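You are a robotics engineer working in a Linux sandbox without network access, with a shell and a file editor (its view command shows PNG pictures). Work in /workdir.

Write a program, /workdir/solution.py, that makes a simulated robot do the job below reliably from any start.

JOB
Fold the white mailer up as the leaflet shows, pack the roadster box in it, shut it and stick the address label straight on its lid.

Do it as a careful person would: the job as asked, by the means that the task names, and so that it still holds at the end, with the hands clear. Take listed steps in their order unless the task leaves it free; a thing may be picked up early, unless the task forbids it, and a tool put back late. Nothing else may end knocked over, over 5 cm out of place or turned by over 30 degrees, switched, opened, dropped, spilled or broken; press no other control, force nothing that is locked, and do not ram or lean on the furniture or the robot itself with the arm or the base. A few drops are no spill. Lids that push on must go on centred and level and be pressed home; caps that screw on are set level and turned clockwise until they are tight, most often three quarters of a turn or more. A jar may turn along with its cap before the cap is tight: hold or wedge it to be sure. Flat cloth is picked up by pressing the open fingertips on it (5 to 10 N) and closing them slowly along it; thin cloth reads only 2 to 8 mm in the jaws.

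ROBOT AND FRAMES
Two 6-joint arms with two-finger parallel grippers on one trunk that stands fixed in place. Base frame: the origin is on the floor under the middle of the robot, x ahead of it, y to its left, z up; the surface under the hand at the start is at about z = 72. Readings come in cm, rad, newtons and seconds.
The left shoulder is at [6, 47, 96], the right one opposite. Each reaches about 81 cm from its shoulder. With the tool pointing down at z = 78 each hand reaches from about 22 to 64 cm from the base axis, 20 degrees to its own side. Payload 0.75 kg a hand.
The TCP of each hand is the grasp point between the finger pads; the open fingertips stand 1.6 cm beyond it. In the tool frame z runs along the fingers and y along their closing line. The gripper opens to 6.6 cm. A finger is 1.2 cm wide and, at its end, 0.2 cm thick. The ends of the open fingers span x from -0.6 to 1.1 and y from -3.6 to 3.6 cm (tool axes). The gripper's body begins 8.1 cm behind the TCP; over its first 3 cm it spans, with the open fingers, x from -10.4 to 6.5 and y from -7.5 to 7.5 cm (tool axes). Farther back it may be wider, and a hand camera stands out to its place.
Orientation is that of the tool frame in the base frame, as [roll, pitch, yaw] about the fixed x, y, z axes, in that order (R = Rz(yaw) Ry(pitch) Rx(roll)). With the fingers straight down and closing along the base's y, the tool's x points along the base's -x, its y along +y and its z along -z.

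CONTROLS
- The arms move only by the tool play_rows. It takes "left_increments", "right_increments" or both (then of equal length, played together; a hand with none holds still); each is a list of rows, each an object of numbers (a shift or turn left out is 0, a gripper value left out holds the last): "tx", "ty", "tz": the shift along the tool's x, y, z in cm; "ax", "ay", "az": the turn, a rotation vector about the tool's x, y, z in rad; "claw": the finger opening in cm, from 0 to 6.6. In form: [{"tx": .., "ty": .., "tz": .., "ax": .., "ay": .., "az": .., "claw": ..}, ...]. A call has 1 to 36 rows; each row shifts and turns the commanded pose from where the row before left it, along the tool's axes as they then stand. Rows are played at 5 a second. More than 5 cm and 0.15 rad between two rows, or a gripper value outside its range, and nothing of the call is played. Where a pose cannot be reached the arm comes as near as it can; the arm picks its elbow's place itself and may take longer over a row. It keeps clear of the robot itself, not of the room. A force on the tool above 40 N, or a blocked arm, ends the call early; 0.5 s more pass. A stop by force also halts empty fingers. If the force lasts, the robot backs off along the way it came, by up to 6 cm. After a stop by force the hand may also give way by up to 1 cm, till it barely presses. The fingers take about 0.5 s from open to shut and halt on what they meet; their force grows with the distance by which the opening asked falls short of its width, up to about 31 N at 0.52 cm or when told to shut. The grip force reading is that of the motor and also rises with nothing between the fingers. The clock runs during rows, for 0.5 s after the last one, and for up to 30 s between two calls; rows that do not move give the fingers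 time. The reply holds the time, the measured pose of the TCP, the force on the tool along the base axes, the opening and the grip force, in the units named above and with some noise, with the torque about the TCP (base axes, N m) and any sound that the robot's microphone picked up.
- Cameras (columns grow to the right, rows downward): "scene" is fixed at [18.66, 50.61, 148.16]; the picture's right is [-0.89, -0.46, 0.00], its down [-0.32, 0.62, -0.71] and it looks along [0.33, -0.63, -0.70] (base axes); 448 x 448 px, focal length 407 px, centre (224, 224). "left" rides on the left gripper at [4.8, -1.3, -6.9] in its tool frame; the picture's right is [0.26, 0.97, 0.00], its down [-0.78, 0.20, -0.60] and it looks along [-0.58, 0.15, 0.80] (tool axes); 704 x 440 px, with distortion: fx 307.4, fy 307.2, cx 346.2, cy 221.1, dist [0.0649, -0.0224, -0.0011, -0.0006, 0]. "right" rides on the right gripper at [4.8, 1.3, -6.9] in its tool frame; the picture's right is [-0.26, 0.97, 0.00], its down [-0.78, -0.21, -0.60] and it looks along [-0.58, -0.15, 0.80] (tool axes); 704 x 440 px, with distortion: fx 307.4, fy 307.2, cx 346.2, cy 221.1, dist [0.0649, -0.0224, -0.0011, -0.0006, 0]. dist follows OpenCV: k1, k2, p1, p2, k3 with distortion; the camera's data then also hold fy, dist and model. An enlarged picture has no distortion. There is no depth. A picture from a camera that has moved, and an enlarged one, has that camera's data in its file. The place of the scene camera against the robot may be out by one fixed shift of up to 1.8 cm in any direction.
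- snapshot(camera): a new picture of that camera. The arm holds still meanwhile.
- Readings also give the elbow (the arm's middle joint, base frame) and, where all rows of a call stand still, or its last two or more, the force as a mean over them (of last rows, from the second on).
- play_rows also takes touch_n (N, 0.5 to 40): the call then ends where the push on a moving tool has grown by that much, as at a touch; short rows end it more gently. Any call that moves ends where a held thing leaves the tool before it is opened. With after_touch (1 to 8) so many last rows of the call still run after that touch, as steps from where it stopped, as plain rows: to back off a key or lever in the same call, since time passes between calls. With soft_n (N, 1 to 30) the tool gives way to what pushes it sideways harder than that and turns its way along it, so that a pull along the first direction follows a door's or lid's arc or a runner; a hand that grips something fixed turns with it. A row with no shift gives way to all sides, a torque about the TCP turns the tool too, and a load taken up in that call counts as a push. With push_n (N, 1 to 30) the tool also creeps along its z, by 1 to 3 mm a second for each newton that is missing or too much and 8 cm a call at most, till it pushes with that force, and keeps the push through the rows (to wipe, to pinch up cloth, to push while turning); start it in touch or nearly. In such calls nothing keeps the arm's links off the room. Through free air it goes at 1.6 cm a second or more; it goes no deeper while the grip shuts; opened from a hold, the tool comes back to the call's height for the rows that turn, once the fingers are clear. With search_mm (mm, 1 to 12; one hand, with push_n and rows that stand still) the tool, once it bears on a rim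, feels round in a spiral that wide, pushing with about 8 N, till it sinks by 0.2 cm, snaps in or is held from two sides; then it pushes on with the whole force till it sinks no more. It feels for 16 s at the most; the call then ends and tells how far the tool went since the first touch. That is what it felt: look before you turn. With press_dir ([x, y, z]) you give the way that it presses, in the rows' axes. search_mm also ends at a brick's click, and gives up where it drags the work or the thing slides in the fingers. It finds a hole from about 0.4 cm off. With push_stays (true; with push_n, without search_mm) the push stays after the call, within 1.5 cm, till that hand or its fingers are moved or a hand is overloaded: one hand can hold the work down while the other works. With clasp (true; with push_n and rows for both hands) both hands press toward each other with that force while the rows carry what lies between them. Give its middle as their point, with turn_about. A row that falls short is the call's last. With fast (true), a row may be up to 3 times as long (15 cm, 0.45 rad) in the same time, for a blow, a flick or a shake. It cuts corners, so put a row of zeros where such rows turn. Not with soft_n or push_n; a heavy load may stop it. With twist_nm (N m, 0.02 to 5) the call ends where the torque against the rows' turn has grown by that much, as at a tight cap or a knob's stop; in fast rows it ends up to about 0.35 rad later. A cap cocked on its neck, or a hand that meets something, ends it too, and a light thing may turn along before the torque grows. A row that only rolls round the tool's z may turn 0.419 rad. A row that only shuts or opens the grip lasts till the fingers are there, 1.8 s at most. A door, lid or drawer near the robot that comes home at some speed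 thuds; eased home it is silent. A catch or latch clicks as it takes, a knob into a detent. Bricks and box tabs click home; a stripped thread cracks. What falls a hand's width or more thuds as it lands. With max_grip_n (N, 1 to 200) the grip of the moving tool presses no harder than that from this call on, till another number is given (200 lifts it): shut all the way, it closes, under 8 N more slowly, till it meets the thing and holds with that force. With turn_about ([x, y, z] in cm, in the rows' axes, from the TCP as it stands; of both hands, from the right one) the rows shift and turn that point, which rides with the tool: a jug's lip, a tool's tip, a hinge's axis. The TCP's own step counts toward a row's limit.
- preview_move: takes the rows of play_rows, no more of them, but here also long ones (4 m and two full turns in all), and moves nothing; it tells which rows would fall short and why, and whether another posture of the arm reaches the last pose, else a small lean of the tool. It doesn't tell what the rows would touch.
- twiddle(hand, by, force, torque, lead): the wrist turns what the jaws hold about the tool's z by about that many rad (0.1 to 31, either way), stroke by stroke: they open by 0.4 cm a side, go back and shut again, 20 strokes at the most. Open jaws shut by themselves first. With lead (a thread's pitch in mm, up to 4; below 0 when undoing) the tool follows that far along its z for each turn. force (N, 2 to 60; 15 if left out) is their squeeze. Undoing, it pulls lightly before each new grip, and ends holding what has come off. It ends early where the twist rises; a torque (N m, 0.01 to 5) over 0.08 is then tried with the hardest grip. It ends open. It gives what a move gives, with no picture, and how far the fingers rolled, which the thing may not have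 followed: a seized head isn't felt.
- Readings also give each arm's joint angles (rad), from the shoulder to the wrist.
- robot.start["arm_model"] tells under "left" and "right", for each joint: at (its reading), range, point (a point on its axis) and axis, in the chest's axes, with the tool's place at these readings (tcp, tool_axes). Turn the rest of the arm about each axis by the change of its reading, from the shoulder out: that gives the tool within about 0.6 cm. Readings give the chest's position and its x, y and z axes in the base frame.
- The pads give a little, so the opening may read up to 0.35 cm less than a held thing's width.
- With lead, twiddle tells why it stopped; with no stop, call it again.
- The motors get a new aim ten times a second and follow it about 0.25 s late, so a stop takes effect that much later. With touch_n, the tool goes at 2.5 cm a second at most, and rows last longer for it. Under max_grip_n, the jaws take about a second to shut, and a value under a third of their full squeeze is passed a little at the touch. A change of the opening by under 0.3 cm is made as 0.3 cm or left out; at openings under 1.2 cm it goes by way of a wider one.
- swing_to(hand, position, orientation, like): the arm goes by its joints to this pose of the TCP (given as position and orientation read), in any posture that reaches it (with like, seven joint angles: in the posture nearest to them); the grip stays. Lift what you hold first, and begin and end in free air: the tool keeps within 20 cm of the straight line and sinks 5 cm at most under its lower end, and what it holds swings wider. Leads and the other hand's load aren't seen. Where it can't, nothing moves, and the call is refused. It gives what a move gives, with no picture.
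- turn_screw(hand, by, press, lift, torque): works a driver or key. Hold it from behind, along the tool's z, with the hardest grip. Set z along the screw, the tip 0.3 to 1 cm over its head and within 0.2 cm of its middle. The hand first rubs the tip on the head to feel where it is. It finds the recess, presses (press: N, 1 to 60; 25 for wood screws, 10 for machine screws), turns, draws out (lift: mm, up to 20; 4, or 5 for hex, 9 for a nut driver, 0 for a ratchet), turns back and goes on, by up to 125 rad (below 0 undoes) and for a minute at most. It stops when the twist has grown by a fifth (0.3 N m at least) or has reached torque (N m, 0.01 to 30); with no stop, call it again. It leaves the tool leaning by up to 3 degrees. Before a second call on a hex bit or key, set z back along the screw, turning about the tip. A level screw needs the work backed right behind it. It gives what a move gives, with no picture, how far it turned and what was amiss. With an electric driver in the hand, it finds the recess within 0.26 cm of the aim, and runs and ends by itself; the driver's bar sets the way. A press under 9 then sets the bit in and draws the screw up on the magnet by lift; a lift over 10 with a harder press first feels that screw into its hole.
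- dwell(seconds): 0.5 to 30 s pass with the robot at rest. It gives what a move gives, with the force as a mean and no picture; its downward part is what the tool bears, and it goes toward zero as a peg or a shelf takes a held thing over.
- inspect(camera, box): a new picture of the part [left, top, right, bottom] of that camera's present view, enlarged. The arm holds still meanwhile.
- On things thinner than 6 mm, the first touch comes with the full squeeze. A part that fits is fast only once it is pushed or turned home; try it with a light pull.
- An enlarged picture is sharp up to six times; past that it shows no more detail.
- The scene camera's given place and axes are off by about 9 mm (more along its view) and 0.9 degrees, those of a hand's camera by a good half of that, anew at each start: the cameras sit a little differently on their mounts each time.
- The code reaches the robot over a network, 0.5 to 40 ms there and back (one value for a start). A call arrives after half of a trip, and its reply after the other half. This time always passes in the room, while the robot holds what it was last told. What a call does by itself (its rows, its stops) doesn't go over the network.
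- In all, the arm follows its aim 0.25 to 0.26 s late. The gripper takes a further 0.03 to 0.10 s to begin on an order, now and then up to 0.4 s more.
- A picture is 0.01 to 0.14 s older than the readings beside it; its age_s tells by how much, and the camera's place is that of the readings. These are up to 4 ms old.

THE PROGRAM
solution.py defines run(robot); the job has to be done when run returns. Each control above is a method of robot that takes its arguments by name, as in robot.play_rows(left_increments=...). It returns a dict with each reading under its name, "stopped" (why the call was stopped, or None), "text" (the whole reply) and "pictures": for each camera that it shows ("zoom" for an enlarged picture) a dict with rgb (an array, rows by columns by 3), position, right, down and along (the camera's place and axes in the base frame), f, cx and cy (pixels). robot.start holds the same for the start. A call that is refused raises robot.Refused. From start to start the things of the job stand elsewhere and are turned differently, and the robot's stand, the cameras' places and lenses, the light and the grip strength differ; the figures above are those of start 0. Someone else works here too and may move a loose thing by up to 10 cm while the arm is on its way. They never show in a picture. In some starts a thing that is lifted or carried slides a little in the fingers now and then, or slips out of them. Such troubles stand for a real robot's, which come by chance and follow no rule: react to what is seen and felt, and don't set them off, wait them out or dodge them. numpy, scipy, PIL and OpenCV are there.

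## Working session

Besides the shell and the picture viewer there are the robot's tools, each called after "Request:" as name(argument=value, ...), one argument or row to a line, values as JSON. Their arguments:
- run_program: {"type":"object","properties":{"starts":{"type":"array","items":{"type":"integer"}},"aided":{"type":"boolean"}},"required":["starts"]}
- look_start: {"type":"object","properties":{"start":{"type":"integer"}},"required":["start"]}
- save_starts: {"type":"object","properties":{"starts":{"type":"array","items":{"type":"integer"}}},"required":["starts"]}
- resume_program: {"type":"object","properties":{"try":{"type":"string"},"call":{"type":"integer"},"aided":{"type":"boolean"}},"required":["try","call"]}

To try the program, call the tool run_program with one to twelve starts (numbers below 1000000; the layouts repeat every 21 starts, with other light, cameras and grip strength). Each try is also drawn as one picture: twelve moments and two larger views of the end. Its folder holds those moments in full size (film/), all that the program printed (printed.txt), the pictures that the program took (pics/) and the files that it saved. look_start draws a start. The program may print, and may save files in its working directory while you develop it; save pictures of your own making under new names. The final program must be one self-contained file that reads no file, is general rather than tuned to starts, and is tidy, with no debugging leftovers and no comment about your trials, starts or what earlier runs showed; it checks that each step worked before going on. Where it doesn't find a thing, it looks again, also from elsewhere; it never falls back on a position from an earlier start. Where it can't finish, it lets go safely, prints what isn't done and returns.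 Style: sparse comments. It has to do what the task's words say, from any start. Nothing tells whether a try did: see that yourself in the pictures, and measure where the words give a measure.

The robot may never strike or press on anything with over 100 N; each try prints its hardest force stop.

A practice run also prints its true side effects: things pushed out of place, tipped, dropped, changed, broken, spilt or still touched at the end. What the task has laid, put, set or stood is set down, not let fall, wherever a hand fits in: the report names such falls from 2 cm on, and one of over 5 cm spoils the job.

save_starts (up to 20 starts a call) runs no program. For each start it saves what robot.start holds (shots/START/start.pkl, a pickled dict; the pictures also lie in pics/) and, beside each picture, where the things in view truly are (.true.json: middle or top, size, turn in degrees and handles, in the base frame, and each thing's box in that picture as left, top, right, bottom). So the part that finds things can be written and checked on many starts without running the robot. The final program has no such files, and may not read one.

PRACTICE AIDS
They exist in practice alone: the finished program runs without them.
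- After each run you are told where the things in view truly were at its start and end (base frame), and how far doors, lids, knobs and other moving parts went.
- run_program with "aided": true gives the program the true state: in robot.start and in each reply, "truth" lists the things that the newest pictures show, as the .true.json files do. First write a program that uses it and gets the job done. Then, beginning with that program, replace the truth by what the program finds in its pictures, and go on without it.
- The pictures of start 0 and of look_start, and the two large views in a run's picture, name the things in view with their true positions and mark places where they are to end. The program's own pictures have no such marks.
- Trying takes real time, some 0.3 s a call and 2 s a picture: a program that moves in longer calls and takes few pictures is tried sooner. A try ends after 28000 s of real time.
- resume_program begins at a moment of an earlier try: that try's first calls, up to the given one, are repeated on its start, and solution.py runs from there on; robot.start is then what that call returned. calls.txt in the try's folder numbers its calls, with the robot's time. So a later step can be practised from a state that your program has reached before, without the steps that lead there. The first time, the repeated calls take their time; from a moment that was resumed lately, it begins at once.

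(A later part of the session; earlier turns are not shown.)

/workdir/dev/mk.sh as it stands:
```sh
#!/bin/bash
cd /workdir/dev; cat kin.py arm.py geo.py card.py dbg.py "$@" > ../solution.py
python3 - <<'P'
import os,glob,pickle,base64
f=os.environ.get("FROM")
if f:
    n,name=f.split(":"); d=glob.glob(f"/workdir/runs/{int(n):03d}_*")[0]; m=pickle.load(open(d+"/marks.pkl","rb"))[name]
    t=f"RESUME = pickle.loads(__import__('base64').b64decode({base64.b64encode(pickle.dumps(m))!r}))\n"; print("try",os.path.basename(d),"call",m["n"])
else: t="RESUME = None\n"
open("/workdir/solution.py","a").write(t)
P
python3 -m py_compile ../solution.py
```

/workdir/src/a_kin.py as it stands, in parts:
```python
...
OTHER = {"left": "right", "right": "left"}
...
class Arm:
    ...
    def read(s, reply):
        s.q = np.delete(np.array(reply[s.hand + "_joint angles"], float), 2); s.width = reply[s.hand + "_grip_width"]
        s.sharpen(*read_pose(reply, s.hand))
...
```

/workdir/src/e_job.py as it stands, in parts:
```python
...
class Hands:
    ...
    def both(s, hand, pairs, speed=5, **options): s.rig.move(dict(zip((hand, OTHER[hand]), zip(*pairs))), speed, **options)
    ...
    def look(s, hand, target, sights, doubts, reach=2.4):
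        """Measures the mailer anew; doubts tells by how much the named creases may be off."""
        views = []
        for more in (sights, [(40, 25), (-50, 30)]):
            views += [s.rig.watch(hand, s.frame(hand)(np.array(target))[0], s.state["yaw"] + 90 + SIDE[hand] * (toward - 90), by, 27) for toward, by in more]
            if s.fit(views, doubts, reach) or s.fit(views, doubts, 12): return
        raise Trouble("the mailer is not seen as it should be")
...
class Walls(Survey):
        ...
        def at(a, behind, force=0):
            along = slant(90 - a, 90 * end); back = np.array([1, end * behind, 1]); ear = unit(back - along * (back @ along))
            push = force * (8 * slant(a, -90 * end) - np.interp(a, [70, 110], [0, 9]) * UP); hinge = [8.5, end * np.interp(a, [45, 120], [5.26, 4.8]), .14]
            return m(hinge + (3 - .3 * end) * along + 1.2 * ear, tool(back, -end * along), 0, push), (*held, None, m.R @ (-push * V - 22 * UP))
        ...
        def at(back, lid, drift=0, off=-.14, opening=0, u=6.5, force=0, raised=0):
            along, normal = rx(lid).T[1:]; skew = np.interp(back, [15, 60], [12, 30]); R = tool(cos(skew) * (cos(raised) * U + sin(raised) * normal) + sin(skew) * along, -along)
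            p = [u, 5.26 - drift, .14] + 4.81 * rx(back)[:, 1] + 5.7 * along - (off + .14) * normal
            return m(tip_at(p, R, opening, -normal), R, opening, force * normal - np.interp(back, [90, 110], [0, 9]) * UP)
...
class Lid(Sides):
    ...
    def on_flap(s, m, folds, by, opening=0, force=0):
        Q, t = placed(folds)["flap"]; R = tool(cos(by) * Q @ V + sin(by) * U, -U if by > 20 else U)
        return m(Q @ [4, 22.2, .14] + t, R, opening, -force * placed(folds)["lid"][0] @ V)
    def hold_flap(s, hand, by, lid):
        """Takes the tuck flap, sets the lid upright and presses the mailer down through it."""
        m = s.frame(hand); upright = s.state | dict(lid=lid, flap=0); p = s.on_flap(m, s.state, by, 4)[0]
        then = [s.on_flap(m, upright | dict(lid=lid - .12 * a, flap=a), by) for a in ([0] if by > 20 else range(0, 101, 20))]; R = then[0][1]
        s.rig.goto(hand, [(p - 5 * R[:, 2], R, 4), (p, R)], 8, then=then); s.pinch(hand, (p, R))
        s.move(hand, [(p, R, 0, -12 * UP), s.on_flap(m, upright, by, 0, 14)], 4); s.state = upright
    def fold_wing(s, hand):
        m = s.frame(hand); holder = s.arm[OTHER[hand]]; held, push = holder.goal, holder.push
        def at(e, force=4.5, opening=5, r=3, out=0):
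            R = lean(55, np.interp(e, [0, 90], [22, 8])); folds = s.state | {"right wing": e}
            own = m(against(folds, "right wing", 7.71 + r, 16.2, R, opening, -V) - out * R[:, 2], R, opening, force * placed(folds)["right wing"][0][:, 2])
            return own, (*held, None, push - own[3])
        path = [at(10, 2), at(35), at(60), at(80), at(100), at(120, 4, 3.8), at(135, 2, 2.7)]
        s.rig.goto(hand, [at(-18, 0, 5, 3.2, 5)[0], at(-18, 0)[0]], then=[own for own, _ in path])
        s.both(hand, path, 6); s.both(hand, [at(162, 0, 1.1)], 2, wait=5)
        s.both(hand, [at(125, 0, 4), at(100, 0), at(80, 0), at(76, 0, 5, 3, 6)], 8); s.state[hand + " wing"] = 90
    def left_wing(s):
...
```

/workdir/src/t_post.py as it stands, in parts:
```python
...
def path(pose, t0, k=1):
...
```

```bash
cd /workdir/src; cat b_rig.py; cat z_dev.py; cat mk.sh
```

```text
class Rig:
    """Moves both arms. A waypoint is (place, axes, opening, force); what is left out stays, except the force."""
    def __init__(s, robot):
        s.robot = robot; s.height = 0; s.heard = ""
        s.arm = {hand: Arm(hand, robot.start) for hand in SIDE}
    def call(s, name, **arguments):
        try: reply = getattr(s.robot, name)(**arguments)
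        except s.robot.Refused as refusal: raise Refusal(str(refusal)) from None
        for arm in s.arm.values(): arm.read(reply)
        s.heard += reply["text"]
        return reply
    def dwell(s, seconds): s.call("dwell", seconds=seconds)
    def spread(s, paths, speed):
        """Cuts the legs of the paths into steps of equal time; also tells to which leg each step belongs."""
        now = {hand: (*s.arm[hand].goal, s.arm[hand].claw, s.arm[hand].push) for hand in paths}
        steps = {hand: [] for hand in paths}; legs = []
        for leg in range(max(map(len, paths.values()))):
            then = {}; count = 1
            for hand, path in paths.items():
                given = [*path[min(leg, len(path) - 1)], None, None, None]
                then[hand] = [old if new is None else new for old, new in zip([*now[hand][:3], ZERO], given)]
                (p0, R0, _, f0), (p1, R1, _, f1) = now[hand], then[hand]
                need = max(5 * norm(p1 - p0) / speed, np.degrees(norm(rotvec(R0.T @ R1))) / min(5.5, .8 * speed), norm(f1 - f0) / max(4, speed))
                count = max(count, int(np.ceil(need - 1e-6)))
            for hand in paths:
                (p0, R0, w0, f0), (p1, R1, w1, f1) = now[hand], then[hand]; turn = rotvec(R0.T @ R1)
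                steps[hand] += [(p0 + (p1 - p0) * k, R0 @ rot(turn * k), w0 + (w1 - w0) * k, f0 + (f1 - f0) * k) for k in np.arange(1, count + 1) / count]
            now = then; legs += [leg] * count
        return steps, legs
    def lead(s, arm, steps):
        """The commands that make a soft arm follow these steps and press with their forces, and its state after them."""
        q, run, preload = arm.wanted, arm.run, arm.preload; ahead = arm.ordered - q - preload
        orders = [(*forward(arm.hand, arm.ordered), arm.claw)]
        for p, R, claw, force in steps:
            new = arm.solve(p, R, q)
            if new is None or leeway(new) < 0: raise Trouble(f"the {arm.hand} hand cannot reach {p.round()}")
            load = jacobian(arm.hand, new + arm.errors[:6]).T @ force / STIFFNESS
            step = new - q + (load - preload) * (np.abs(load) > np.abs(preload)); q, preload = new, load
            run = np.where(step * run < -1e-12, step, run + step)
            ahead = ahead + np.clip(-arm.lag(q, run) - ahead, -.03, .03) * np.clip(np.abs(run) / .003, 0, 1)
            orders.append((*forward(arm.hand, q + ahead + preload), claw))
        return orders, dict(wanted=q, ordered=q + ahead + preload, run=run, goal=(p, R), claw=claw, push=force, preload=preload)
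    def move(s, paths, speed=5., wait=0, free=False, carry=False, **options):
        steps, legs = s.spread(paths, speed); legs += legs[-1:] * wait
        plans = {hand: s.lead(s.arm[hand], steps[hand] + steps[hand][-1:] * wait) for hand in paths}
        rows = {hand: [] for hand in paths}; leg_of_row = []
        for i, leg in enumerate(legs):
            changes = {}
            for hand, (orders, _) in plans.items():
                (p0, R0, _), (p1, R1, claw) = orders[i:i + 2]; changes[hand] = R0.T @ (p1 - p0), rotvec(R0.T @ R1), np.clip(claw, 0, OPEN)
            count = 1 + int(max(max(norm(shift) / 4.8, norm(turn) / .14) for shift, turn, _ in changes.values())); leg_of_row += [leg] * count
            for hand, (shift, turn, claw) in changes.items():
                rows[hand] += [row(*rot(-turn * k / count) @ shift / count, *turn / count, claw) for k in range(count)]
        for first in range(0, len(leg_of_row), 36):
            reply = s.call("play_rows", **{hand + "_increments": rows[hand][first:first + 36] for hand in rows}, **options); why = reply["stopped"]
            if why and not carry and "left the tool" in why:
                at = re.search(r"row (\d+)", why); leg = leg_of_row[min(first + (int(at[1]) - 1 if at else 0), len(leg_of_row) - 1)]
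                s.take_up(paths)
                return s.move({hand: path[min(leg, len(path) - 1):] for hand, path in paths.items()}, speed, wait, free, **options)
            if why or "out of reach" in reply["text"]: raise Trouble(why or "a pose was out of reach")
        for hand, (_, state) in plans.items():
            arm = s.arm[hand]; vars(arm).update(state)
            if norm(arm.pose()[0] - arm.goal[0]) > (1.5 if free else 3.5): raise Trouble(f"the {hand} hand did not get there")
            if free: arm.learn()
    def take_up(s, moving):
        """A stop resets both arms' commands, so a hand that was holding has to press again."""
        for hand, arm in s.arm.items():
            goal, push = arm.goal, arm.push; s.sync(hand)
            if hand not in moving and push.any(): s.move({hand: [(*goal, None, push)]})
    def touch(s, hand, way, most, force=3., speed=1.5):
        """Moves straight on till the tool meets something, and tells whether it did."""
        arm = s.arm[hand]; R = forward(hand, arm.ordered)[1]; count = int(np.ceil(5 * most / speed))
        why = s.call("play_rows", **{hand + "_increments": [row(*R.T @ way * most / count)] * count}, touch_n=force)["stopped"]
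        if why and "as was asked" not in why: raise Trouble(why)
        s.sync(hand)
        return bool(why)
    def jaws(s, hand, claw, rows=1, **options):
        s.arm[hand].claw = claw
        if s.call("play_rows", **{hand + "_increments": [dict(claw=claw)] * rows}, **options)["stopped"]: s.take_up([hand])
    def swing(s, hand, q, splits=2):
        arm = s.arm[hand]; run = q - arm.q; ordered = q - arm.lag(q, run); p, R = forward(hand, ordered)
        try: reply = s.call("swing_to", hand=hand, position=p.tolist(), orientation=Rotation.from_matrix(R).as_euler("xyz").tolist(), like=np.insert(ordered, 2, 0).tolist())
        except Refusal:
            if not splits: raise
            s.swing(hand, (q + arm.q) / 2, splits - 1)
            return s.swing(hand, q, splits - 1)
        if reply["stopped"]: raise Trouble(reply["stopped"])
        arm.settle(q, ordered, run)
    def sync(s, hand): s.swing(hand, s.arm[hand].q, 0)
    def aloft(s, hand, q):
        """The posture above this one in which the wrist can turn without sweeping anything."""
        arm = s.arm[hand]; p, R = arm.pose(q); wrist = p - (HAND + TIP[2]) * R[:, 2] - shoulder(hand)
        rise = max(0, max(10, s.height + 2) - wrist[2]); flat = wrist * [1, 1, 0]
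        shift = rise * UP - flat * max(0, 1 - np.sqrt(57 ** 2 - (wrist[2] + rise) ** 2) / norm(flat)) * (rise > 0)
        for k in np.linspace(0, 1, 9)[1:]:
            new = arm.solve(p + k * shift, R, q)
            if new is not None: q = np.clip(new, LIMITS[0] + .05, LIMITS[1] - .05)
        return q
    def travel(s, hand, q, claw=None):
        """Up, over by the joints, and down."""
        arm = s.arm[hand]; here = s.aloft(hand, arm.q); there = s.aloft(hand, q)
        def straight(q):
            try: s.swing(hand, q, 0)
            except Refusal: s.move({hand: [arm.pose(q)]}, 15)
        if norm(arm.pose(here)[0] - arm.pose()[0]) > 2: straight(here)
        lower = norm(arm.pose(there)[0] - arm.pose(q)[0]) > 2; s.swing(hand, there if lower else q)
        if claw is not None and abs(claw - arm.claw) > .05: s.jaws(hand, claw, max_grip_n=200)
        if lower: straight(q)
    def goto(s, hand, path, speed=10, then=()):
        """Travels to the first waypoint, in a posture that also suits those after it, and follows the path."""
        arm = s.arm[hand]; cost, q = arm.posture([*path, *then])
        if q is None or leeway(q) < 0: raise Trouble(f"the {hand} hand cannot reach {path[-1][0].round()}")
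        s.travel(hand, q, path[0][2]); arm.goal = path[0][:2]
        if path[1:]: s.move({hand: path[1:]}, speed, free=True)
    def home(s, *hands):
        for hand in hands: s.goto(hand, [(np.array([26, -38 * SIDE[hand], 95.]), DOWN, None)])
    def leave(s, hand, back=6, up=0):
        p, R = s.arm[hand].goal; p = p - R[:, 2] * back
        s.move({hand: [(p,), (p + up * UP,)]}, 15)
    def bear(s, hand, force):
        s.sync(hand); s.move({hand: [(*s.arm[hand].goal, None, -force * UP)]}, 4)
    def let_go(s, hand, back, up=0, opening=4):
        s.move({hand: [s.arm[hand].pose()]}, 8); s.jaws(hand, opening, max_grip_n=200); s.leave(hand, back, up)
    def room(s, hand, q):
        """How far the open hand is from the other arm, the robot's platform and the things on the table."""
        other = s.arm[OTHER[hand]]; own = np.vstack(hand_parts(*s.arm[hand].pose(q), OPEN))[::5]
        platform = np.maximum(own[:, 0] - 18, own[:, 2] - 84).min(); leaflet = np.maximum(58 - own[:, 0], own[:, 2] - 100).min()
        return min(cdist(own, np.vstack(other.parts(other.q, other.claw))[::3]).min() - 3, platform, leaflet, own[:, 2].min() - TABLE - max(8, s.height))
    def watch(s, hand, target, toward, by, far=30, roll=None):
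        """Takes a picture of a place, from as near to the asked direction as the arm can get."""
        arm = s.arm[hand]; sight = arm.mount[1] @ [0, -sin(14), cos(14)]; options = []
        for swerve, tip, turn, more in grid([0, -25, 25], [0, -12, 12], np.arange(0, 360, 30), [0, 5]):
            back = slant(by + tip, toward + swerve); R = tool(back, slant(90, turn)) @ tool(-sight, U).T
            cost, q = arm.posture([(target + (far + more) * back - R @ arm.mount[0], R)])
            if q is None or leeway(q) < .1: continue
            cost += np.abs(q - arm.q)[3:].sum() / 2 if roll is None else 6 * abs(q[5] - roll)
            options.append((cost + abs(swerve) * sin(by) / 5 + abs(tip) / 5 + more / 2, q))
        for _, q in sorted(options, key=lambda option: option[0]):
            if s.room(hand, q) > 1.5:
                s.travel(hand, q, OPEN)
                return s.picture(hand)
        raise Trouble(f"the {hand} hand finds no place to look from")
    def picture(s, hand):
        arm = s.arm[hand]; picture = s.robot.snapshot(camera=hand)["pictures"][hand]; R = camera_axes(picture) @ arm.mount[1].T
        arm.sharpen(picture["position"] - R @ (arm.mount[0] + TIP), R)
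        return View(s, hand, picture)
def row(*values): return dict(zip(("tx", "ty", "tz", "ax", "ay", "az", "claw"), map(float, values)))

import pickle, time as _time, traceback, sys
np.set_printoptions(precision=2, suppress=True, linewidth=200)
_log = open("log.txt", "w", buffering=1)
def log(*a): print(*a, file=_log)
TRUE = {"front": "front wall", "back": "back wall", "lid": "lid", "flap": "tuck flap"}
for _h in SIDE: TRUE |= {f"{_h} {a}": f"{_h} {b}" for a, b in (("front ear", "front ear"), ("back ear", "back ear"), ("wing", "lid wing"), ("outer", "outer wall"), ("top", "wall top"), ("inner", "inner wall"))}
def short(n): return n if n in ("x", "y", "yaw", "lid", "flap") else "".join(w[0] for w in n.split()).upper()
class Count:
    def __init__(s, robot): s.r = robot; s.n = 0; s.start = robot.start; s.Refused = robot.Refused; s.T = {}; s.fresh = set(); s.t = 0; s.note(robot.start)
    def note(s, r):
        new = {t["name"]: t for t in r.get("truth", [])}; s.T.update(new); s.fresh = set(new); s.t = r.get("t", s.t)
    def __getattr__(s, k):
        def call(**kw):
            try: r = getattr(s.r, k)(**kw)
            except s.Refused as e: log("  ! refused", k, str(e)[:150]); raise
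            s.n += 1; s.note(r)
            t = [l for l in r["text"].split("\n") if l and "joints allow" not in l and not re.match(r"(t|(left_|right_|chest|truth|scene|zoom|left|right)[a-z_ ]*):", l)]
            if t and k not in ("inspect", "snapshot") and "as was asked" not in t[0]: log("  !", s.n, " ".join(t).replace("; the commanded pose is now the measured one", "")[:170])
            return r
        return call
class D: job = robot = None; views = []; offset = ZERO, 0.; stage = ""; notes = []; last = {}
def true_state(raw=False):
    T = D.robot.T
    if "white mailer" not in T: return {}
    m = T["white mailer"]; out = dict(x=m["centre"][0], y=m["centre"][1], yaw=m["yaw"])
    if not raw: out = mine(out)
    return out | {k: T["white mailer " + v]["now"] for k, v in TRUE.items() if "white mailer " + v in T}
def mine(pose):
    t, a = D.offset; x, y, _ = rz(a) @ [pose["x"], pose["y"], 0] + t
    return dict(x=x, y=y, yaw=pose["yaw"] + a)
def arms(): return {h: pickle.loads(pickle.dumps(a)) for h, a in D.job.arm.items()}
def plain(a): return dict(vars(a))
_picture = Rig.picture
def picture(s, hand):
    v = _picture(s, hand); v.index = D.robot.n
    D.views.append(dict(n=D.robot.n, stage=D.stage, hand=hand, arms={h: pickle.loads(pickle.dumps(plain(a))) for h, a in s.arm.items()}, lens={k: x for k, x in v.lens.items() if k != "rgb"},
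                        png=cv2.imencode(".png", v.lens["rgb"])[1], T=dict(D.robot.T), fresh=set(D.robot.fresh), state=dict(D.job.state), true=true_state(), offset=D.offset))
    return v
Rig.picture = picture
_calibrate = calibrate
def calibrate(arms, layouts):
    t0 = _time.process_time(); left = _calibrate(arms, layouts); T = true_state(True); S = layouts[-1][0]
    if T: D.offset = np.array([S["x"] - T["x"], S["y"] - T["y"], 0]), 0.
    log("  calibrate", left.round(1), "off", D.offset[0][:2], "yaw", round(S["yaw"] - T.get("yaw", 0), 1), f"{_time.process_time() - t0:.1f}s")
    return left
_sight = Job.sight
def sight(s, hand, *where):
    ok = _sight(s, hand, *where)
    if not ok: log("  no sighting", hand, where, D.robot.n)
    return ok
Job.sight = sight
def diff(S, T): return " ".join(f"{short(k)}={T[k]:.{1 if k in 'xy' else 0}f}{S[k] - T[k]:+.{2 if k in 'xy' else 1 if k == 'yaw' else 0}f}" for k in T if k in LEVEL or abs(S[k] - T[k]) > 3)
_fit_mailer = fit_mailer
def fit_mailer(state, views, doubts, reach):
    t0 = _time.process_time(); out, share = _fit_mailer(state, views, doubts, reach); t0 = _time.process_time() - t0
    if CHEAT: D.robot.snapshot(camera="scene")
    T = true_state(); D.notes.append(dict(views=[v.index for v in views], state=dict(state), doubts=doubts, reach=reach, out=out, share=share, true=T, stage=D.stage))
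    log(f"  fit {[v.index for v in views]} r{reach} share {share:.2f} {t0:.1f}s", diff(out, T) if T else " ".join(f"{short(k)}={x:.{1 if k in LEVEL else 0}f}" for k, x in out.items() if k in LEVEL or k in doubts))
    if CHEAT and T and any(abs(out[k] - T[k]) > (.4 if k in "xy" else 2 if k == "yaw" else 6) for k in T): return out | T, 1
    return out, 1 if CHEAT else share
def watched(cls, name):
    f = getattr(cls, name)
    def g(s, *a, **k):
        if name in ("roll", "sweep", "fold_wing", "pry_ear", "take_box"): mark("_".join([name] + [str(x) for x in a[:1] if isinstance(x, (str, int))]))
        out = f(s, *a, **k); shot(" ".join([name] + [str(x) for x in a[:2] if isinstance(x, (str, int))])); return out
    g.__name__ = name; setattr(cls, name, g)
for _n in "drag pry_ear lever_wall pinch hold_back hold_side fold_ear sweep roll take_box hold_flap fold_wing".split(): watched(Job, _n)
def shot(tag, w=70):
    if not SHOTS: return
    sc = D.scene; d = np.array([D.job.state["x"], D.job.state["y"], 76]) - sc["position"]; c = np.clip(np.array([d @ sc["right"], d @ sc["down"]]) / (d @ sc["along"]) * sc["f"] + 224, w, 448 - w)
    im = np.ascontiguousarray(D.robot.inspect(camera="scene", box=[int(c[0] - w), int(c[1] - w), int(c[0] + w), int(c[1] + w)])["pictures"]["zoom"]["rgb"]).copy()
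    cv2.putText(im, f"{D.robot.n} {tag}", (5, 20), 0, .7, (255, 255, 0), 2); cv2.imwrite(f"d{D.robot.n:04d}.png", im[..., ::-1])
    log(f"  [{D.robot.n}] {tag}:", changes())
def at(hand, tag=""):
    m = D.job.frame(hand); a = D.job.arm[hand]; p = m.local(a.pose()[0]); log("   ", tag, hand[0], "tip", p, "err", p - m.local(a.goal[0]), "w", a.width)
_move = Rig.move
def move(s, paths, *a, **k):
    try: _move(s, paths, *a, **k)
    finally:
        if TRACE:
            f = sys._getframe(1)
            while f.f_code.co_name in ("move", "both", "goto", "g"): f = f.f_back
            out = []
            for h in paths:
                m = D.job.frame(h); arm = s.arm[h]; p = m.local(arm.pose()[0]); out.append(f"{h[0]} {p.round(1)} e{(p - m.local(arm.goal[0])).round(1)} w{arm.width:.1f}")
            if any(x in f.f_code.co_name for x in TRACE.split(",")) or TRACE == "1": log(f"     {D.robot.n} {f.f_code.co_name}", re.sub(r"\[ +", "[", re.sub(" +", " ", " | ".join(out))), changes())
Rig.move = move
def changes():
    T = true_state(); out = " ".join(f"{short(k)}={x:.{1 if k in 'xy' else 0}f}" for k, x in T.items() if abs(x - D.last.get(k, 0)) > (.15 if k in "xy" else .9))
    D.last = {k: x if abs(x - D.last.get(k, 0)) > (.15 if k in "xy" else .9) else D.last.get(k, 0) for k, x in T.items()}; return out
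def freeze(job):
    layouts = [(pose, [(x[0].hand, *x[1:]) for x in sightings]) for pose, sightings in job.layouts]
    return pickle.dumps(dict(job={k: x for k, x in vars(job).items() if k not in ("rig", "arm", "layouts")}, layouts=layouts, rig={k: x for k, x in vars(job.rig).items() if k not in ("robot", "arm", "heard")},
                             arms={h: plain(a) for h, a in job.arm.items()}, n=D.robot.n, T=D.robot.T, offset=D.offset, scene=D.scene))
def thaw(job, blob):
    m = pickle.loads(blob); vars(job).update(m["job"]); vars(job.rig).update(m["rig"])
    for h, a in job.arm.items(): vars(a).update(m["arms"][h])
    job.layouts = [(pose, [(job.arm[x[0]], *x[1:]) for x in sightings]) for pose, sightings in m["layouts"]]
    D.robot.n, D.robot.T, D.offset, D.scene = m["n"], m["T"], m["offset"], m["scene"]
def mark(key):
    if key not in D.marks: D.marks[key] = dict(key=key, n=D.robot.n, blob=freeze(D.job), lenses=D.lenses); pickle.dump(D.marks, open("marks.pkl", "wb"))
def run(robot):
    D.robot = Count(robot); t0 = _time.time(); marks = D.marks = {}
    if RESUME: robot.start["pictures"] = robot.start.get("pictures") or {}; D.robot.start = dict(robot.start, pictures=RESUME["lenses"])
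    job = D.job = Job(D.robot); lenses = D.lenses = {h: {k: x for k, x in p.items() if k != "rgb"} for h, p in D.robot.start["pictures"].items()}; D.scene = lenses["scene"]
    if RESUME: thaw(job, RESUME["blob"])
    try:
        first = RESUME and RESUME["key"]
        if DO: names = dict(globals(), s=job, THEN=None); exec(DO, names); first = names["THEN"] or "never"
        for name, step in STEPS + EXTRA:
            key = step.__name__
            if first and key != first: continue
            first = None; mark(key)
            log(f"== {key} @{D.robot.n} sim {D.robot.t:.0f} real {_time.time() - t0:.0f} cpu {_time.process_time():.0f}"); D.stage = key
            if key == UNTIL: break
            (job.attempt if RETRY else lambda step: step(job))(step)
        log(f"== end @{D.robot.n} sim {D.robot.t:.0f} real {_time.time() - t0:.0f} cpu {_time.process_time():.0f}")
    except Exception:
        log("STOPPED", " < ".join(f"{f.name}:{f.lineno}" for f in traceback.extract_tb(sys.exc_info()[2])[:0:-1]), repr(sys.exc_info()[1]))
        try:
            for h in SIDE: at(h)
            shot("stop")
            for h in SIDE: job.rig.picture(h)
        except Exception as e: log(repr(e))
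    finally: pickle.dump(D.views, open("views.pkl", "wb")); pickle.dump(D.notes, open("notes.pkl", "wb"))
EXTRA = []
#!/bin/bash
# usage: [FROM=run:key] [UNTIL=key] [SHOTS=1] [RETRY=1] mk.sh [extra files]
cd /workdir/src; cat [a-f]_*.py z_dev.py "$@" > ../solution.py
python3 - <<'P'
import os,glob,pickle,base64
f=os.environ.get("FROM"); e=os.environ.get
if f:
    n,name=f.split(":"); n,_,k=n.partition("_"); d=glob.glob(f"/workdir/runs/{int(n):03d}_start{k or '*'}")[0]; m=pickle.load(open(d+"/marks.pkl","rb"))[name]
    t=f"RESUME = pickle.loads(__import__('base64').b64decode({base64.b64encode(pickle.dumps(m))!r}))\n"; print("try",os.path.basename(d),"call",m["n"])
else: t="RESUME = None\n"
open("/workdir/solution.py","a").write(t+f"UNTIL = {e('UNTIL')!r}; SHOTS = {int(e('SHOTS',1))}; RETRY = {int(e('RETRY',0))}; CHEAT = {int(e('CHEAT',0))}; TRACE = {e('TRACE','')!r}; DO = {e('DO','')!r}\n")
P
python3 -m py_compile ../solution.py
```

```bash
cd /workdir/runs; ls -d 117*; sed -n '/== pack/,$p' 117_start5/log.txt | cut -c1-230; ls 117_start5/*.png; cat /workdir/src/a_kin.py | sed -n 1,141p | cut -c1-260 | grep -n "def lean\|def tool\|def slant\|def finger" -A4
```

```text
117_start5
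== pack @398 sim 609 real 388 cpu 6
  fit [402, 405] r2.4 share 0.45 0.9s x=36.7-0.05 y=0.0-0.06 yaw=-90+0.2 LT=85+6 RT=85+4 RI=94-6
     413 take_box l [20.2 20.8 1.7] e[-0.2 0. 0. ] w6.6 x=36.7 y=0.0 yaw=-90 lid=-17
     414 take_box l [20.2 20.9 1.7] e[-0.2 0.1 -0. ] w4.3 
  [415] take_box: 
     416 pack l [0.1 -0.8 6.3] e[0.1 -0.1 -0.2] w4.3 
     417 pack l [0.2 -0.8 1.7] e[0.2 -0.1 -0.3] w4.3 lid=-20
     419 pack l [-0.1 -3. 11.8] e[-0.1 0. 0.1] w5.1 
== left_wing @419 sim 639 real 429 cpu 9
  fit [423, 425] r2.4 share 0.46 0.9s x=36.7+0.02 y=-0.1+0.00 yaw=-90+0.1
     433 hold_flap r [3.9 9.4 16.6] e[-0.1 0.1 0.2] w4.0 
  [436] pinch right: x=37.0 y=-0.2 yaw=-89 lid=-23 flap=27
     437 hold_flap r [4.4 4.3 17.2] e[0.4 0.3 0.2] w0.2 x=35.8 y=-0.7 yaw=-90 B=91 lid=-4 flap=10
  [438] hold_flap right 30: 
     443 fold_wing l [9.4 8.6 11.2] e[-0. -0. -0.1] w5.0 
     444 fold_wing l [7. 5.2 10.8] e[1.3 1.6 -0. ] w2.7 | r [4.6 4.1 17.2] e[0.6 0.1 0.2] w0.2 x=35.1 y=-1.1 yaw=-88 lid=-7 flap=12 LW=34
     445 fold_wing l [6.2 5.1 10.3] e[1.3 1.1 -0.6] w1.1 | r [5.4 5. 17.1] e[1.4 1. 0. ] w0.2 x=34.9 y=-1.7 yaw=-90 lid=-14 flap=19 LW=42
     446 fold_wing l [13.4 5.2 14.1] e[0.1 0. -0.1] w5.0 | r [4.9 4.2 16.3] e[0.9 0.2 -0.7] w0.2 x=31.6 yaw=-87 lid=-26 flap=30 LW=29
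  [447] fold_wing left: 
== right_wing @453 sim 680 real 494 cpu 10
  fit [458, 461] r2.4 share 0.05 1.2s x=31.6+2.84 y=-1.7+0.12 yaw=-87+0.8 lid=-20+16 flap=11-12 LW=29+59
     466 hold_flap l [4. 8.9 16.4] e[0. -0. -0.1] w4.0 B=90 lid=-20 flap=11
  [469] pinch left: x=31.8 flap=18
     470 hold_flap l [4.4 5.4 16.5] e[0.4 0.2 -0.6] w0.2 x=31.3 y=-1.3 lid=-6 flap=5
  [471] hold_flap left 6: 
     476 fold_wing r [9.4 9.5 11. ] e[0. 0.1 -0.1] w5.0 B=91
     477 fold_wing r [6.6 5. 10.9] e[0.9 0.8 -0.2] w2.7 | l [4.5 4.5 16.3] e[0.5 -0.8 -0.8] w0.2 x=27.9 y=-0.5 yaw=-90 lid=-18 flap=15 RW=42
     478 fold_wing r [5.5 5.4 10.8] e[0.7 0.7 -0.3] w1.1 | l [4.9 4.9 15.9] e[0.9 -0.3 -1.1] w0.2 y=-0.3 yaw=-91 lid=-20 flap=18
     479 fold_wing r [13.3 5.7 14.5] e[0. -0.1 -0. ] w5.0 | l [4.8 4.5 15.3] e[0.8 -0.7 -1.8] w0.2 x=26.1 y=-0.7 yaw=-89 B=90 lid=-26 flap=25 RW=21
  [480] fold_wing right: 
     484 right_wing l [4.1 4.9 13.9] e[0.1 -0.5 -1. ] w0.2 x=27.8 y=-1.4 yaw=-88 flap=114
     485 right_wing l [4.4 4.3 15.1] e[0.4 -0.6 -1.1] w0.2 lid=-24 flap=75
== shut @488 sim 727 real 582 cpu 13
  fit [493, 496] r2.4 share 0.15 1.1s x=27.9+2.30 y=-1.3-0.01 yaw=-88+0.8 lid=-19+13 flap=59-9 RW=21+96
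     504 shut r [4.7 5.6 2.3] e[0.2 -0.1 -0.5] w0.0 x=27.4 y=-1.2 yaw=-90 lid=-17 flap=59
     509 shut l [0.5 -1.5 9.9] e[-0. 0.6 0.4] w2.6 | r [4.5 5.4 2.8] e[-0. -0.2 -0. ] w0.0 x=27.9 y=-1.6 B=91 lid=43 flap=127 LW=18 LT=95 RW=13 RT=93 RI=86
  ! 510 left hand out of reach, approached as far as the arm can: row 4 (row 4: the arm would meet the robot's body; short by 0.4 cm and 0.0 rad)
     510 shut l [0.5 -2.6 6.5] e[-0. -0.4 -3.1] w3.3 | r [4.5 5.3 2.8] e[-0. -0.3 0. ] w0.0 lid=68 flap=128 LW=-10 LI=85 RW=-10 RT=95 RI=85
STOPPED move:201 < move:1026 < both:620 < shut:906 < <lambda>:1064 Trouble('a pose was out of reach')
     l tip [ 0.49 -2.56  6.49] err [-0.01 -0.45 -3.09] w 3.3
     r tip [4.5  5.35 2.8 ] err [-0.  -0.3  0. ] w 0.0
  [511] stop: 
117_start5/d0293.png
117_start5/d0307.png
117_start5/d0311.png
117_start5/d0330.png
117_start5/d0338.png
117_start5/d0355.png
117_start5/d0381.png
117_start5/d0415.png
117_start5/d0436.png
117_start5/d0438.png
117_start5/d0447.png
117_start5/d0469.png
117_start5/d0471.png
117_start5/d0480.png
117_start5/d0511.png
117_start5/film.png
27:def slant(by, toward): return np.array([sin(by) * cos(toward), sin(by) * sin(toward), cos(by)])
28-def grid(*axes): return np.stack(np.meshgrid(*axes, indexing="ij"), -1).reshape(-1, len(axes))
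29-def block(low, high, step=1.5): return grid(*[np.linspace(a, b, int((b - a) / step) + 2) for a, b in zip(low, high)])
30-def turned(p, R, centre, axis, angle): Q = rot(axis * np.radians(angle)); return Q @ (p - centre) + centre, Q @ R
31:def tool(back, camera):
32-    """Tool axes from the way toward the wrist and the side on which the camera rides."""
33-    z = -unit(back); x = unit(camera - z * np.dot(camera, z))
34-    return np.column_stack([x, np.cross(z, x), z])
35:def lean(by, toward):
36-    """A tool that leans toward an azimuth with its camera underneath."""
37-    return tool(slant(by, toward), slant(90, toward))
38-DOWN = tool(UP, -U)
39-
--
50:def finger(side, opening, depth=8.4):
51-    """Points on one wedge-shaped finger, in tool axes from the middle between the tips."""
52-    back, x, outer = grid(np.arange(0, depth, .15), [-1, 0, 1], [0, 1]).T
53-    y = opening / 2 + np.where(outer, np.minimum(.2 + .42 * back, 2.5), .085 * back)
54-    return np.column_stack([x * np.minimum(.6 + .33 * back, 2.7), side * y, -back])
```

```bash
cd /workdir/dev; grep -n "def flappose" -A6 ops*.py; grep -n "def lean" -A4 *.py | head -20; grep -n "class Side" -A10 *.py | head -30; grep -n "def finger" -A8 *.py | head -24; grep -ln "holdflap" *.py; 
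```

```text
ops5.py:32:def flappose(m, folds, w, out=0, by=30, F=0):
ops5.py-33-    Q, t = placed(folds)["TF"]; R = tool(C(by) * Q @ V + S(by) * U, -U)
ops5.py-34-    return m(Q @ [3.5, 22.2, .14] + t - R[:, 2] * out, R, w, -F * placed(folds)["LID"][0] @ V)
ops5.py-35-def holdflap(g, d, m, folds, lid=-12):
ops5.py-36-    h = m.h; then = [flappose(m, folds | dict(LID=lid, TF=a), 0) for a in (0, 30, 60, 95)]
ops5.py-37-    g.goto(h, [flappose(m, folds, 4, 5), flappose(m, folds, 4)], 8, then=then); print(gap(g, h, then))
ops5.py-38-    g.move(**{h: [flappose(m, folds, 0)]}, speed=3, free=False, wait=3); d.at(h)
--
ops5.py:48:def flappose(m, folds, w, out=0, by=30, F=0):
ops5.py-49-    Q, t = placed(folds)["TF"]; R = tool(C(by) * Q @ V + S(by) * U, -U if by > 20 else U)
ops5.py-50-    return m(Q @ [4, 22.2, .14] + t - R[:, 2] * out, R, w, -F * placed(folds)["LID"][0] @ V)
ops5.py-51-def holdflap(g, d, m, folds, by=30, lid=0):
ops5.py-52-    h = m.h; then = [flappose(m, folds | dict(LID=lid - a * .12, TF=a), 0, 0, by) for a in (0, 15, 30, 45, 60, 80, 100)][:1 if by > 20 else 9]
ops5.py-53-    first = flappose(m, folds, 4, 0, by); R = then[0][1]
ops5.py-54-    g.goto(h, [(first[0] - 5 * R[:, 2], R, 4), (first[0], R)], 8, then=then); print(gap(g, h, then))
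geo.py:8:def lean(by, az):
geo.py-9-    """Tool leaning by so many degrees toward an azimuth (from +u, toward +v), camera underneath."""
geo.py-10-    d = np.array([C(az), S(az), 0])
geo.py-11-    return tool(S(by) * d + C(by) * UP, d - UP * 1e-3 if by < 80 else -UP)
geo.py-12-def mirror(R):
geo.py:14:class Side:
geo.py-15-    """Mailer coordinates for one hand, mirrored for the left one."""
geo.py-16-    def __init__(s, M, sign): s.R, s.t = M; s.sign = sign; s.h = HANDS[sign]; s.m = np.array([sign, 1, 1.])
geo.py-17-    def __call__(s, p, R=None, claw=None, f=ZERO):
geo.py-18-        if R is not None: R = s.R @ (R if s.sign > 0 else mirror(R))
geo.py-19-        return s.R @ (s.m * p) + s.t, R, claw, s.R @ (s.m * f)
geo.py-20-def tipat(p, R, w, side):
geo.py-21-    """Where the middle between the tips has to be for the finger on that side to have its tip at p."""
geo.py-22-    y = R[:, 1] * np.sign(R[:, 1] @ side)
geo.py-23-    return np.array(p, float) - y * w / 2
geo.py-24-def low(R):
ops2.py:1:def finger(R, w, side, depth=8):
ops2.py-2-    """Points along the edges of one finger (or both, for side None), from the middle between the tips."""
ops2.py-3-    ks = (-1, 1) if side is None else (np.sign(R[:, 1] @ side),)
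ops2.py-4-    return np.array([[x * min(.6 + .33 * s, 2.7), k * (w / 2 + (min(.2 + .42 * s, 2.5) if t else .085 * s)), -s] for k in ks for s in np.arange(0, depth, .15) for x in (-1, 0, 1) for t in (0, 1)]) @ R.T
ops2.py-5-def against(folds, name, u, v, R, w=0, side=None, depth=4):
ops2.py-6-    """Where the tool has to be for a finger to bear on a panel's outer face with its tip over (u, v)."""
ops2.py-7-    Q, t = placed(folds)[name]; tip = ZERO if side is None else -tipat(ZERO, R, w, side)
ops2.py-8-    P = (finger(R, w, side, depth) - tip) @ Q + [u, v, 0]; outline = np.array(PANELS[name][3], np.float32)
ops2.py-9-    on = [p[2] for p in P if cv2.pointPolygonTest(outline, (float(p[0]), float(p[1])), False) >= 0]
e17.py
ops5.py
```

```bash
cd /workdir/dev; cat e17.py | cut -c1-250; cd ../runs; grep -l "wing" 0[89]*/log.txt 0[89]*/printed.txt 2>/dev/null | tail -12
```

```text
def go(g, d):
    L = lambda: Side(d.M(), -1); Rr = lambda: Side(d.M(), 1); g.high = 21
    def left(): f = holdflap(g, d, Rr(), lidnow(d), 30, 6); wing(g, d, L(), Rr(), f); letgo(g, "right", 6, 0, 3); home(g, "right"); d.shot("left", w=80)
    def right(): d.keep["f"] = f = holdflap(g, d, L(), lidnow(d), 6); wing(g, d, Rr(), L(), f); home(g, "right")
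    def shutlid(): backstop(g, d, Rr()); close(g, d, L(), Rr(), lidnow(d) | dict(TF=d.T["white mailer tuck flap"]["now"])); leave(g, "right", 6, 4); home(g, "left", "right"); d.shot("end", w=70)
    stages(g, d, ("left", left), ("right", right), ("tuck", lambda: tuck(g, d, L(), d.keep["f"])), ("close", shutlid), ("end", lambda: 0))
083_start8/log.txt
084_start8/log.txt
090_start8/log.txt
091_start8/log.txt
095_start8/printed.txt
```

```bash
cd /workdir/runs; cut -c1-200 091_start8/log.txt | head -50; python3 - <<'P'
import cv2,numpy as np
a=[cv2.resize(cv2.imread(f"/workdir/runs/117_start5/d{n}.png"),(500,500)) for n in ("0438","0447","0480")]
cv2.imwrite("/tmp/a.png",np.hstack(a))
P
ls 091_start8/*.png | head -30; ls 117_start5/film
```

```text
== left @292
stand 81.0 gap 27.0 body z 20.4 feeder 19.3 q4..6 [0.4 0.7 2.1] [0.4 0.7 2.1]
     r tip [ 3.85  8.89 16.71] err [-0.15  0.04  0.17] F [ 4.2 -4.2  3.4] w 0.21
     r tip [ 4.21  4.07 17.09] err [0.21 0.07 0.07] F [-7.7  4.8  5.3] w 0.17
     r tip [ 3.84  5.41 17.17] err [-0.07 -0.22  0.16] F [-4.4 -0.7 15. ] w 0.17
[0] held: BW=91 FW=89 LBE=89 LIW=90 LLW=1 LOW=89 LWT=89 LID=-6 ROW=89 RWT=91 TF=12 M=[34.8, 0.1, 72.2] -89.0 t0
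     l tip [-8.88  4.48 10.89] err [ 0.22 -0.24  0.09] F [ 0.8  6.5 -3.4] w 5.11
[1] wing: BW=91 FW=89 LBE=89 LIW=90 LLW=58 LOW=89 LWT=89 LID=-8 ROW=89 RWT=91 TF=13 M=[34.2, -0.5, 72.2] -85.0 t0
     l tip [-5.87  5.03 11.05] err [0.08 0.41 0.25] F [-5.9 -4.1  1.8] w 2.73
[2] wing: BW=91 FW=89 LBE=89 LIW=90 LLW=129 LOW=89 LWT=89 LID=-7 RIW=88 RWT=91 TF=13 M=[34.3, -0.4, 72.2] -86.0 t0
     l tip [-5.28  5.44 10.94] err [-0.18  0.65  0.01] F [-3.6 -0.3  1.7] w 1.12
[3] wing: BW=91 FW=89 LBE=90 LIW=90 LLW=161 LOW=89 LWT=89 LID=-9 RIW=88 RWT=91 TF=13 M=[34.2, -0.5, 72.2] -86.0 t0
     l tip [-13.52   6.49  14.2 ] err [ 0.05 -0.01  0.01] F [ 2.2  4.8 -2.4] w 5.04
[4] wing: BW=91 LBE=89 LIW=90 LLW=88 LOW=89 LWT=89 LID=-9 RIW=88 ROW=89 RWT=91 TF=14 M=[34.5, -0.4, 72.2] -87.0 t0
[5] left: BW=91 FW=89 LIW=90 LLW=88 LOW=89 LWT=89 LID=-7 RIW=88 ROW=89 RWT=91 TF=8 M=[34.5, -0.4, 72.1] -88.0 t0
== right @320
stand -1.8 gap 18.2 body z 7.6 feeder 32.2 q4..6 [-1.7  0.8 -0.7] [0.2 1.4 1. ]
     l tip [-3.86  6.5  16.98] err [ 0.14  0.02 -0.03] F [0.9 3.3 9.6] w 0.17
     l tip [-3.95  4.96 17.08] err [0.05 0.02 0.  ] F [8.6 6.2 5.8] w 0.17
     l tip [-4.18  7.52 16.99] err [-0.04 -0.07 -0.08] F [ 5.1  1.5 16.2] w 0.17
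[6] held: BW=91 FW=89 LIW=90 LLW=88 LOW=89 LWT=89 LID=-8 RIW=88 ROW=89 RWT=91 TF=8 M=[35.5, 0.1, 72.2] -89.0 t0
     r tip [ 8.85  5.06 11.07] err [-0.26 -0.1   0.04] F [-0.4  5.9 -3.8] w 4.97
[7] wing: BW=91 LIW=90 LLW=88 LOW=89 LWT=89 LID=-12 RFE=89 RIW=88 RLW=59 ROW=89 RWT=91 TF=12 M=[34.9, 0.6, 72.2] -93.0 t0
     r tip [ 5.86  5.46 11.16] err [0.04 0.44 0.13] F [ 6.2 -4.3  2. ] w 2.69
[8] wing: BW=91 FW=90 LIW=90 LLW=88 LOW=89 LWT=89 LID=-11 RFE=89 RIW=88 RLW=134 ROW=89 RWT=91 TF=11 M=[34.9, 0.5, 72.1] -93.0 t0
     r tip [ 4.82  5.7  10.93] err [-0.07  0.29 -0.13] F [ 0.9 -1.1 -1. ] w 0.91
[9] wing: BW=92 FW=90 LIW=90 LLW=88 LOW=89 LWT=89 LID=-10 RFE=89 RIW=88 RLW=172 ROW=89 RWT=91 TF=9 M=[34.9, 0.5, 72.1] -93.0 t0
     r tip [13.23  7.15 14.4 ] err [-0.02  0.03 -0.07] F [-2.   4.1 -3. ] w 5.0
[10] wing: BW=92 LFE=89 LIW=90 LLW=88 LOW=89 LWT=89 LID=-10 RFE=89 RIW=88 RLW=95 ROW=89 RWT=91 TF=9 M=[34.9, 0.5, 72.1] -93.0 t0
== tuck @345
stand -1.1 gap 19.2 body z 7.6 feeder 33.4 q4..6 [-1.9  0.7 -0.7] [-0.   1.3  1.1]
     l tip [-3.9   4.84 14.94] err [ 0.1  -0.27 -0.01] F [-3.5 -1.6 13. ] w 0.17
[11] tuck: BW=90 FW=90 LFE=89 LIW=90 LLW=88 LOW=89 LWT=89 LID=-10 RIW=88 RLW=95 ROW=89 RWT=91 TF=99 M=[34.9, 0.5, 72.1] -92.0 t0
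[12] rest: BW=90 FW=90 LFE=89 LIW=90 LLW=88 LOW=89 LWT=89 LID=-5 RIW=88 RLW=95 ROW=89 RWT=91 TF=51 M=[34.8, 0.6, 72.1] -93.0 t0
== close @352
stand 18.0 gap 12.2 body z 1.9 feeder 8.4 q4..6 [ 1.1  1.1 -2.2] [ 1.1  1.1 -2.2]
stand 2.2 gap 3.8 body z 9.6 feeder 28.8 q4..6 [-0.5  0.9 -0.7] [-0.   1.4 -0. ]
     l tip [ 0.36  0.45 13.62] err [-0.14  0.15  0.53] F [3.5 1.1 6.6] w 2.42
[13] close: BW=90 FW=90 LIW=90 LLW=88 LWT=89 LID=26 RFE=89 RIW=88 RLW=95 ROW=89 RWT=91 TF=95 M=[34.7, 0.6, 72.1] -94.0 t0
     l tip [ 0.39 -0.9  11.88] err [-0.12  0.27  0.71] F [ 3.  -1.1  6.4] w 2.42
[14] close: BW=91 FW=90 LFE=89 LIW=90 LLW=88 LWT=89 LID=38 RFE=89 RIW=88 RLW=95 ROW=89 RWT=91 TF=113 M=[34.7, 0.6, 72.1] -94.0 t0
     l tip [ 0.47 -1.36 10.42] err [-0.06  0.69  0.92] F [ 2.7 -0.   5.6] w 2.45
[15] close: BW=91 FW=90 LFE=89 LIW=90 LLW=88 LWT=89 LID=41 RFE=89 RIW=88 RLW=95 ROW=89 RWT=91 TF=125 M=[34.7, 0.6, 72.1] -94.0 t0
     l tip [ 0.55 -1.8   8.47] err [0.01 0.78 0.41] F [-0.  -2.6  7.4] w 2.66
[16] close: BW=92 FW=90 LIW=90 LLW=88 LWT=89 LID=52 RFE=89 RIW=88 RLW=95 ROW=89 RWT=91 TF=134 M=[34.6, 0.6, 72.1] -94.0 t0
     l tip [ 0.51 -1.8   7.66] err [-0.03  0.84  0.49] F [ 1.7 -2.2  7.2] w 2.83
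[17] close: BW=92 FW=90 LIW=90 LLW=88 LWT=89 LID=57 RFE=89 RIW=88 RLW=95 ROW=89 RWT=91 TF=136 M=[34.5, 0.6, 72.1] -95.0 t0
     l tip [ 0.56 -1.77  6.32] err [-0.02  0.82  0.52] F [ 0.2 -2.9  7. ] w 3.5
[18] close: BW=92 FW=90 LIW=90 LLW=88 LWT=89 LID=66 RFE=89 RIW=88 RLW=95 ROW=89 RWT=91 TF=133 M=[34.4, 0.6, 72.1] -95.0 t0
     l tip [ 0.47 -2.6   6.24] err [-0.1  -0.08  0.15] F [ 3.4  2.9 -1.9] w 4.48
091_start8/d000.png
091_start8/d001.png
091_start8/d002.png
091_start8/d003.png
091_start8/d004.png
091_start8/d005.png
091_start8/d006.png
091_start8/d007.png
091_start8/d008.png
091_start8/d009.png
091_start8/d010.png
091_start8/d011.png
091_start8/d012.png
091_start8/d013.png
091_start8/d014.png
091_start8/d015.png
091_start8/d016.png
091_start8/d017.png
091_start8/d018.png
091_start8/d019.png
091_start8/d020.png
091_start8/d021.png
091_start8/d022.png
091_start8/d023.png
091_start8/d024.png
091_start8/d025.png
091_start8/d026.png
091_start8/d027.png
091_start8/film.png
00_406s.png
01_428s.png
02_475s.png
03_488s.png
04_539s.png
05_567s.png
06_599s.png
07_617s.png
08_680s.png
09_689s.png
10_736s.png
11_757s.png
```

```bash
cd /workdir/src; python3 - <<'P'
s=open("e_job.py").read()
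s=s.replace('''s.on_flap(m, upright, by, 0, 14)], 4); s.state = upright
''','''s.on_flap(m, upright, by, 0, 14)], 4); s.state = upright
        s.look(OTHER[hand], (2, 5, 8), [(-10, 60), (-50, 45)], dict(lid=10, flap=12))
''')
s=s.replace("def at(e, force=4.5, opening=5, r=3, out=0):","def at(e, force=5, opening=5, r=2.5, out=0):")
s=s.replace("at(-18, 0, 5, 3.2, 5)[0]","at(-18, 0, 5, 2.7, 5)[0]").replace("at(76, 0, 5, 3, 6)], 8)","at(76, 0, 5, 2.5, 6)], 8)")
s=s.replace("s.both(hand, path, 6); s.both(hand, [at(162","s.both(hand, path[:3], 6); s.both(hand, path[3:], 6); s.both(hand, [at(162")
open("e_job.py","w").write(s)
P
FROM=117:left_wing CHEAT=1 TRACE=1 ./mk.sh; sed -n 1,258p d_see.py | grep -n "def fit_mailer" 
```

```text
try 117_start5 call 419
146:def fit_mailer(state, views, doubts, reach):
```

Request:
resume_program(
  try="117_start5",
  call=419,
  aided=true,
)

```text
start 5: the program ran to its end; ended at 776 s after 115 calls; force stops 0; side effects: parcel back is still touched; parcel flap is still touched; picture: runs/118_start5/film.png
truly, at the start (base frame, cm): white mailer middle [32.4, -2.4, 72.1], turned -83.0 degrees; roadster box middle [56.9, 15.1, 73.7], turned -73.0 degrees; white mailer inside top [32.8, -2.4, 72.3], turned -83.0 degrees; address label middle [48.8, -32.7, 79.5], turned -107.0 degrees; label feeder middle [52.9, -33.9, 75.7], turned -107.0 degrees; white mailer right inner wall middle [34.3, -19.0, 72.1], turned to 0.0 degrees (shut 90.0, open 0.0); white mailer right wall top middle [34.0, -16.3, 72.1], turned to 0.0 degrees (shut 90.0, open 0.0); white mailer right back ear middle [41.1, -12.2, 72.1], turned to 0.0 degrees (shut 90.0, open 0.0); white mailer left outer wall middle [31.1, 8.7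, 72.1], turned to -0.0 degrees (shut 90.0, open 0.0); white mailer left back ear middle [38.6, 9.1, 72.1], turned to 0.0 degrees (shut 90.0, open 0.0); white mailer left wall top middle [30.8, 11.5, 72.1], turned to 0.0 degrees (shut 90.0, open 0.0); white mailer right outer wall middle [33.7, -13.6, 72.1], turned to -0.0 degrees (shut 90.0, open 0.0); white mailer left inner wall middle [30.5, 14.1, 72.1], turned to 0.0 degrees (shut 90.0, open 0.0); white mailer right lid wing middle [48.7, -10.0, 72.1], turned to 0.0 degrees (shut 90.0, open 0.0); white mailer left front ear middle [23.7, 7.4, 72.1], turned to -0.0 degrees (shut 90.0, open 0.0); white mailer back wall middle [40.0, -1.5, 72.1], turned to -0.0 degrees (shut 90.0, open 0.0)
truly, at the end (base frame, cm): white mailer middle [29.3, -1.5, 72.1], turned -91.0 degrees; address label middle [48.8, -32.7, 79.5], turned -107.0 degrees; white mailer tuck flap middle [24.7, -1.4, 76.6], turned to 104.6 degrees (shut 90.0, open 0.0); white mailer lid middle [29.5, -1.5, 77.8], turned to 79.6 degrees (shut 90.0, open 0.0); white mailer back wall middle [34.5, -1.6, 74.6], turned to 90.8 degrees (shut 90.0, open 0.0); white mailer front wall middle [24.1, -1.3, 74.5], turned to 89.6 degrees (shut 90.0, open 0.0); white mailer right back ear middle [32.1, -10.0, 74.4], turned to 89.4 degrees (shut 90.0, open 0.0); white mailer right inner wall middle [29.1, -9.7, 74.5], turned to 85.4 degrees (shut 90.0, open 0.0); white mailer right wall top middle [29.1, -10.0, 76.9], turned to 95.1 degrees (shut 90.0, open 0.0); white mailer right outer wall middle [29.1, -10.3, 74.6], turned to 89.4 degrees (shut 90.0, open 0.0); white mailer right lid wing middle [29.2, -10.8, 78.4], turned to -18.4 degrees (shut 90.0, open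 0.0); white mailer left wall top middle [29.5, 7.1, 76.9], turned to 95.2 degrees (shut 90.0, open 0.0); white mailer left lid wing middle [29.7, 7.9, 78.4], turned to -18.4 degrees (shut 90.0, open 0.0); white mailer right front ear middle [26.1, -9.9, 74.4], turned to 89.4 degrees (shut 90.0, open 0.0); white mailer left outer wall middle [29.5, 7.4, 74.6], turned to 89.4 degrees (shut 90.0, open 0.0); label feeder middle [52.9, -33.9, 75.7], turned -107.0 degrees
truly, parts that move: white mailer right inner wall turns from 90 (shut) to 0 (open) degrees: 0 at the start, 0 to 110.5 on the way, 85.4 at the end; white mailer right wall top turns from 90 (shut) to 0 (open) degrees: 0 at the start, 0 to 99.3 on the way, 95.1 at the end; white mailer right back ear turns from 90 (shut) to 0 (open) degrees: 0 at the start, -1.2 to 140.2 on the way, 89.4 at the end; white mailer left outer wall turns from 90 (shut) to 0 (open) degrees: -0 at the start, -0 to 90.5 on the way, 89.4 at the end; white mailer left back ear turns from 90 (shut) to 0 (open) degrees: 0 at the start, 0 to 90 on the way, 89.4 at the end; white mailer left wall top turns from 90 (shut) to 0 (open) degrees: 0 at the start, 0 to 95.2 on the way, 95.2 at the end; white mailer right outer wall turns from 90 (shut) to 0 (open) degrees: -0 at the start, -0 to 90.5 on the way, 89.4 at the end; white mailer left inner wall turns from 90 (shut) to 0 (open) degrees: 0 at the start, 0 to 111 on the way, 85.3 at the end
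```

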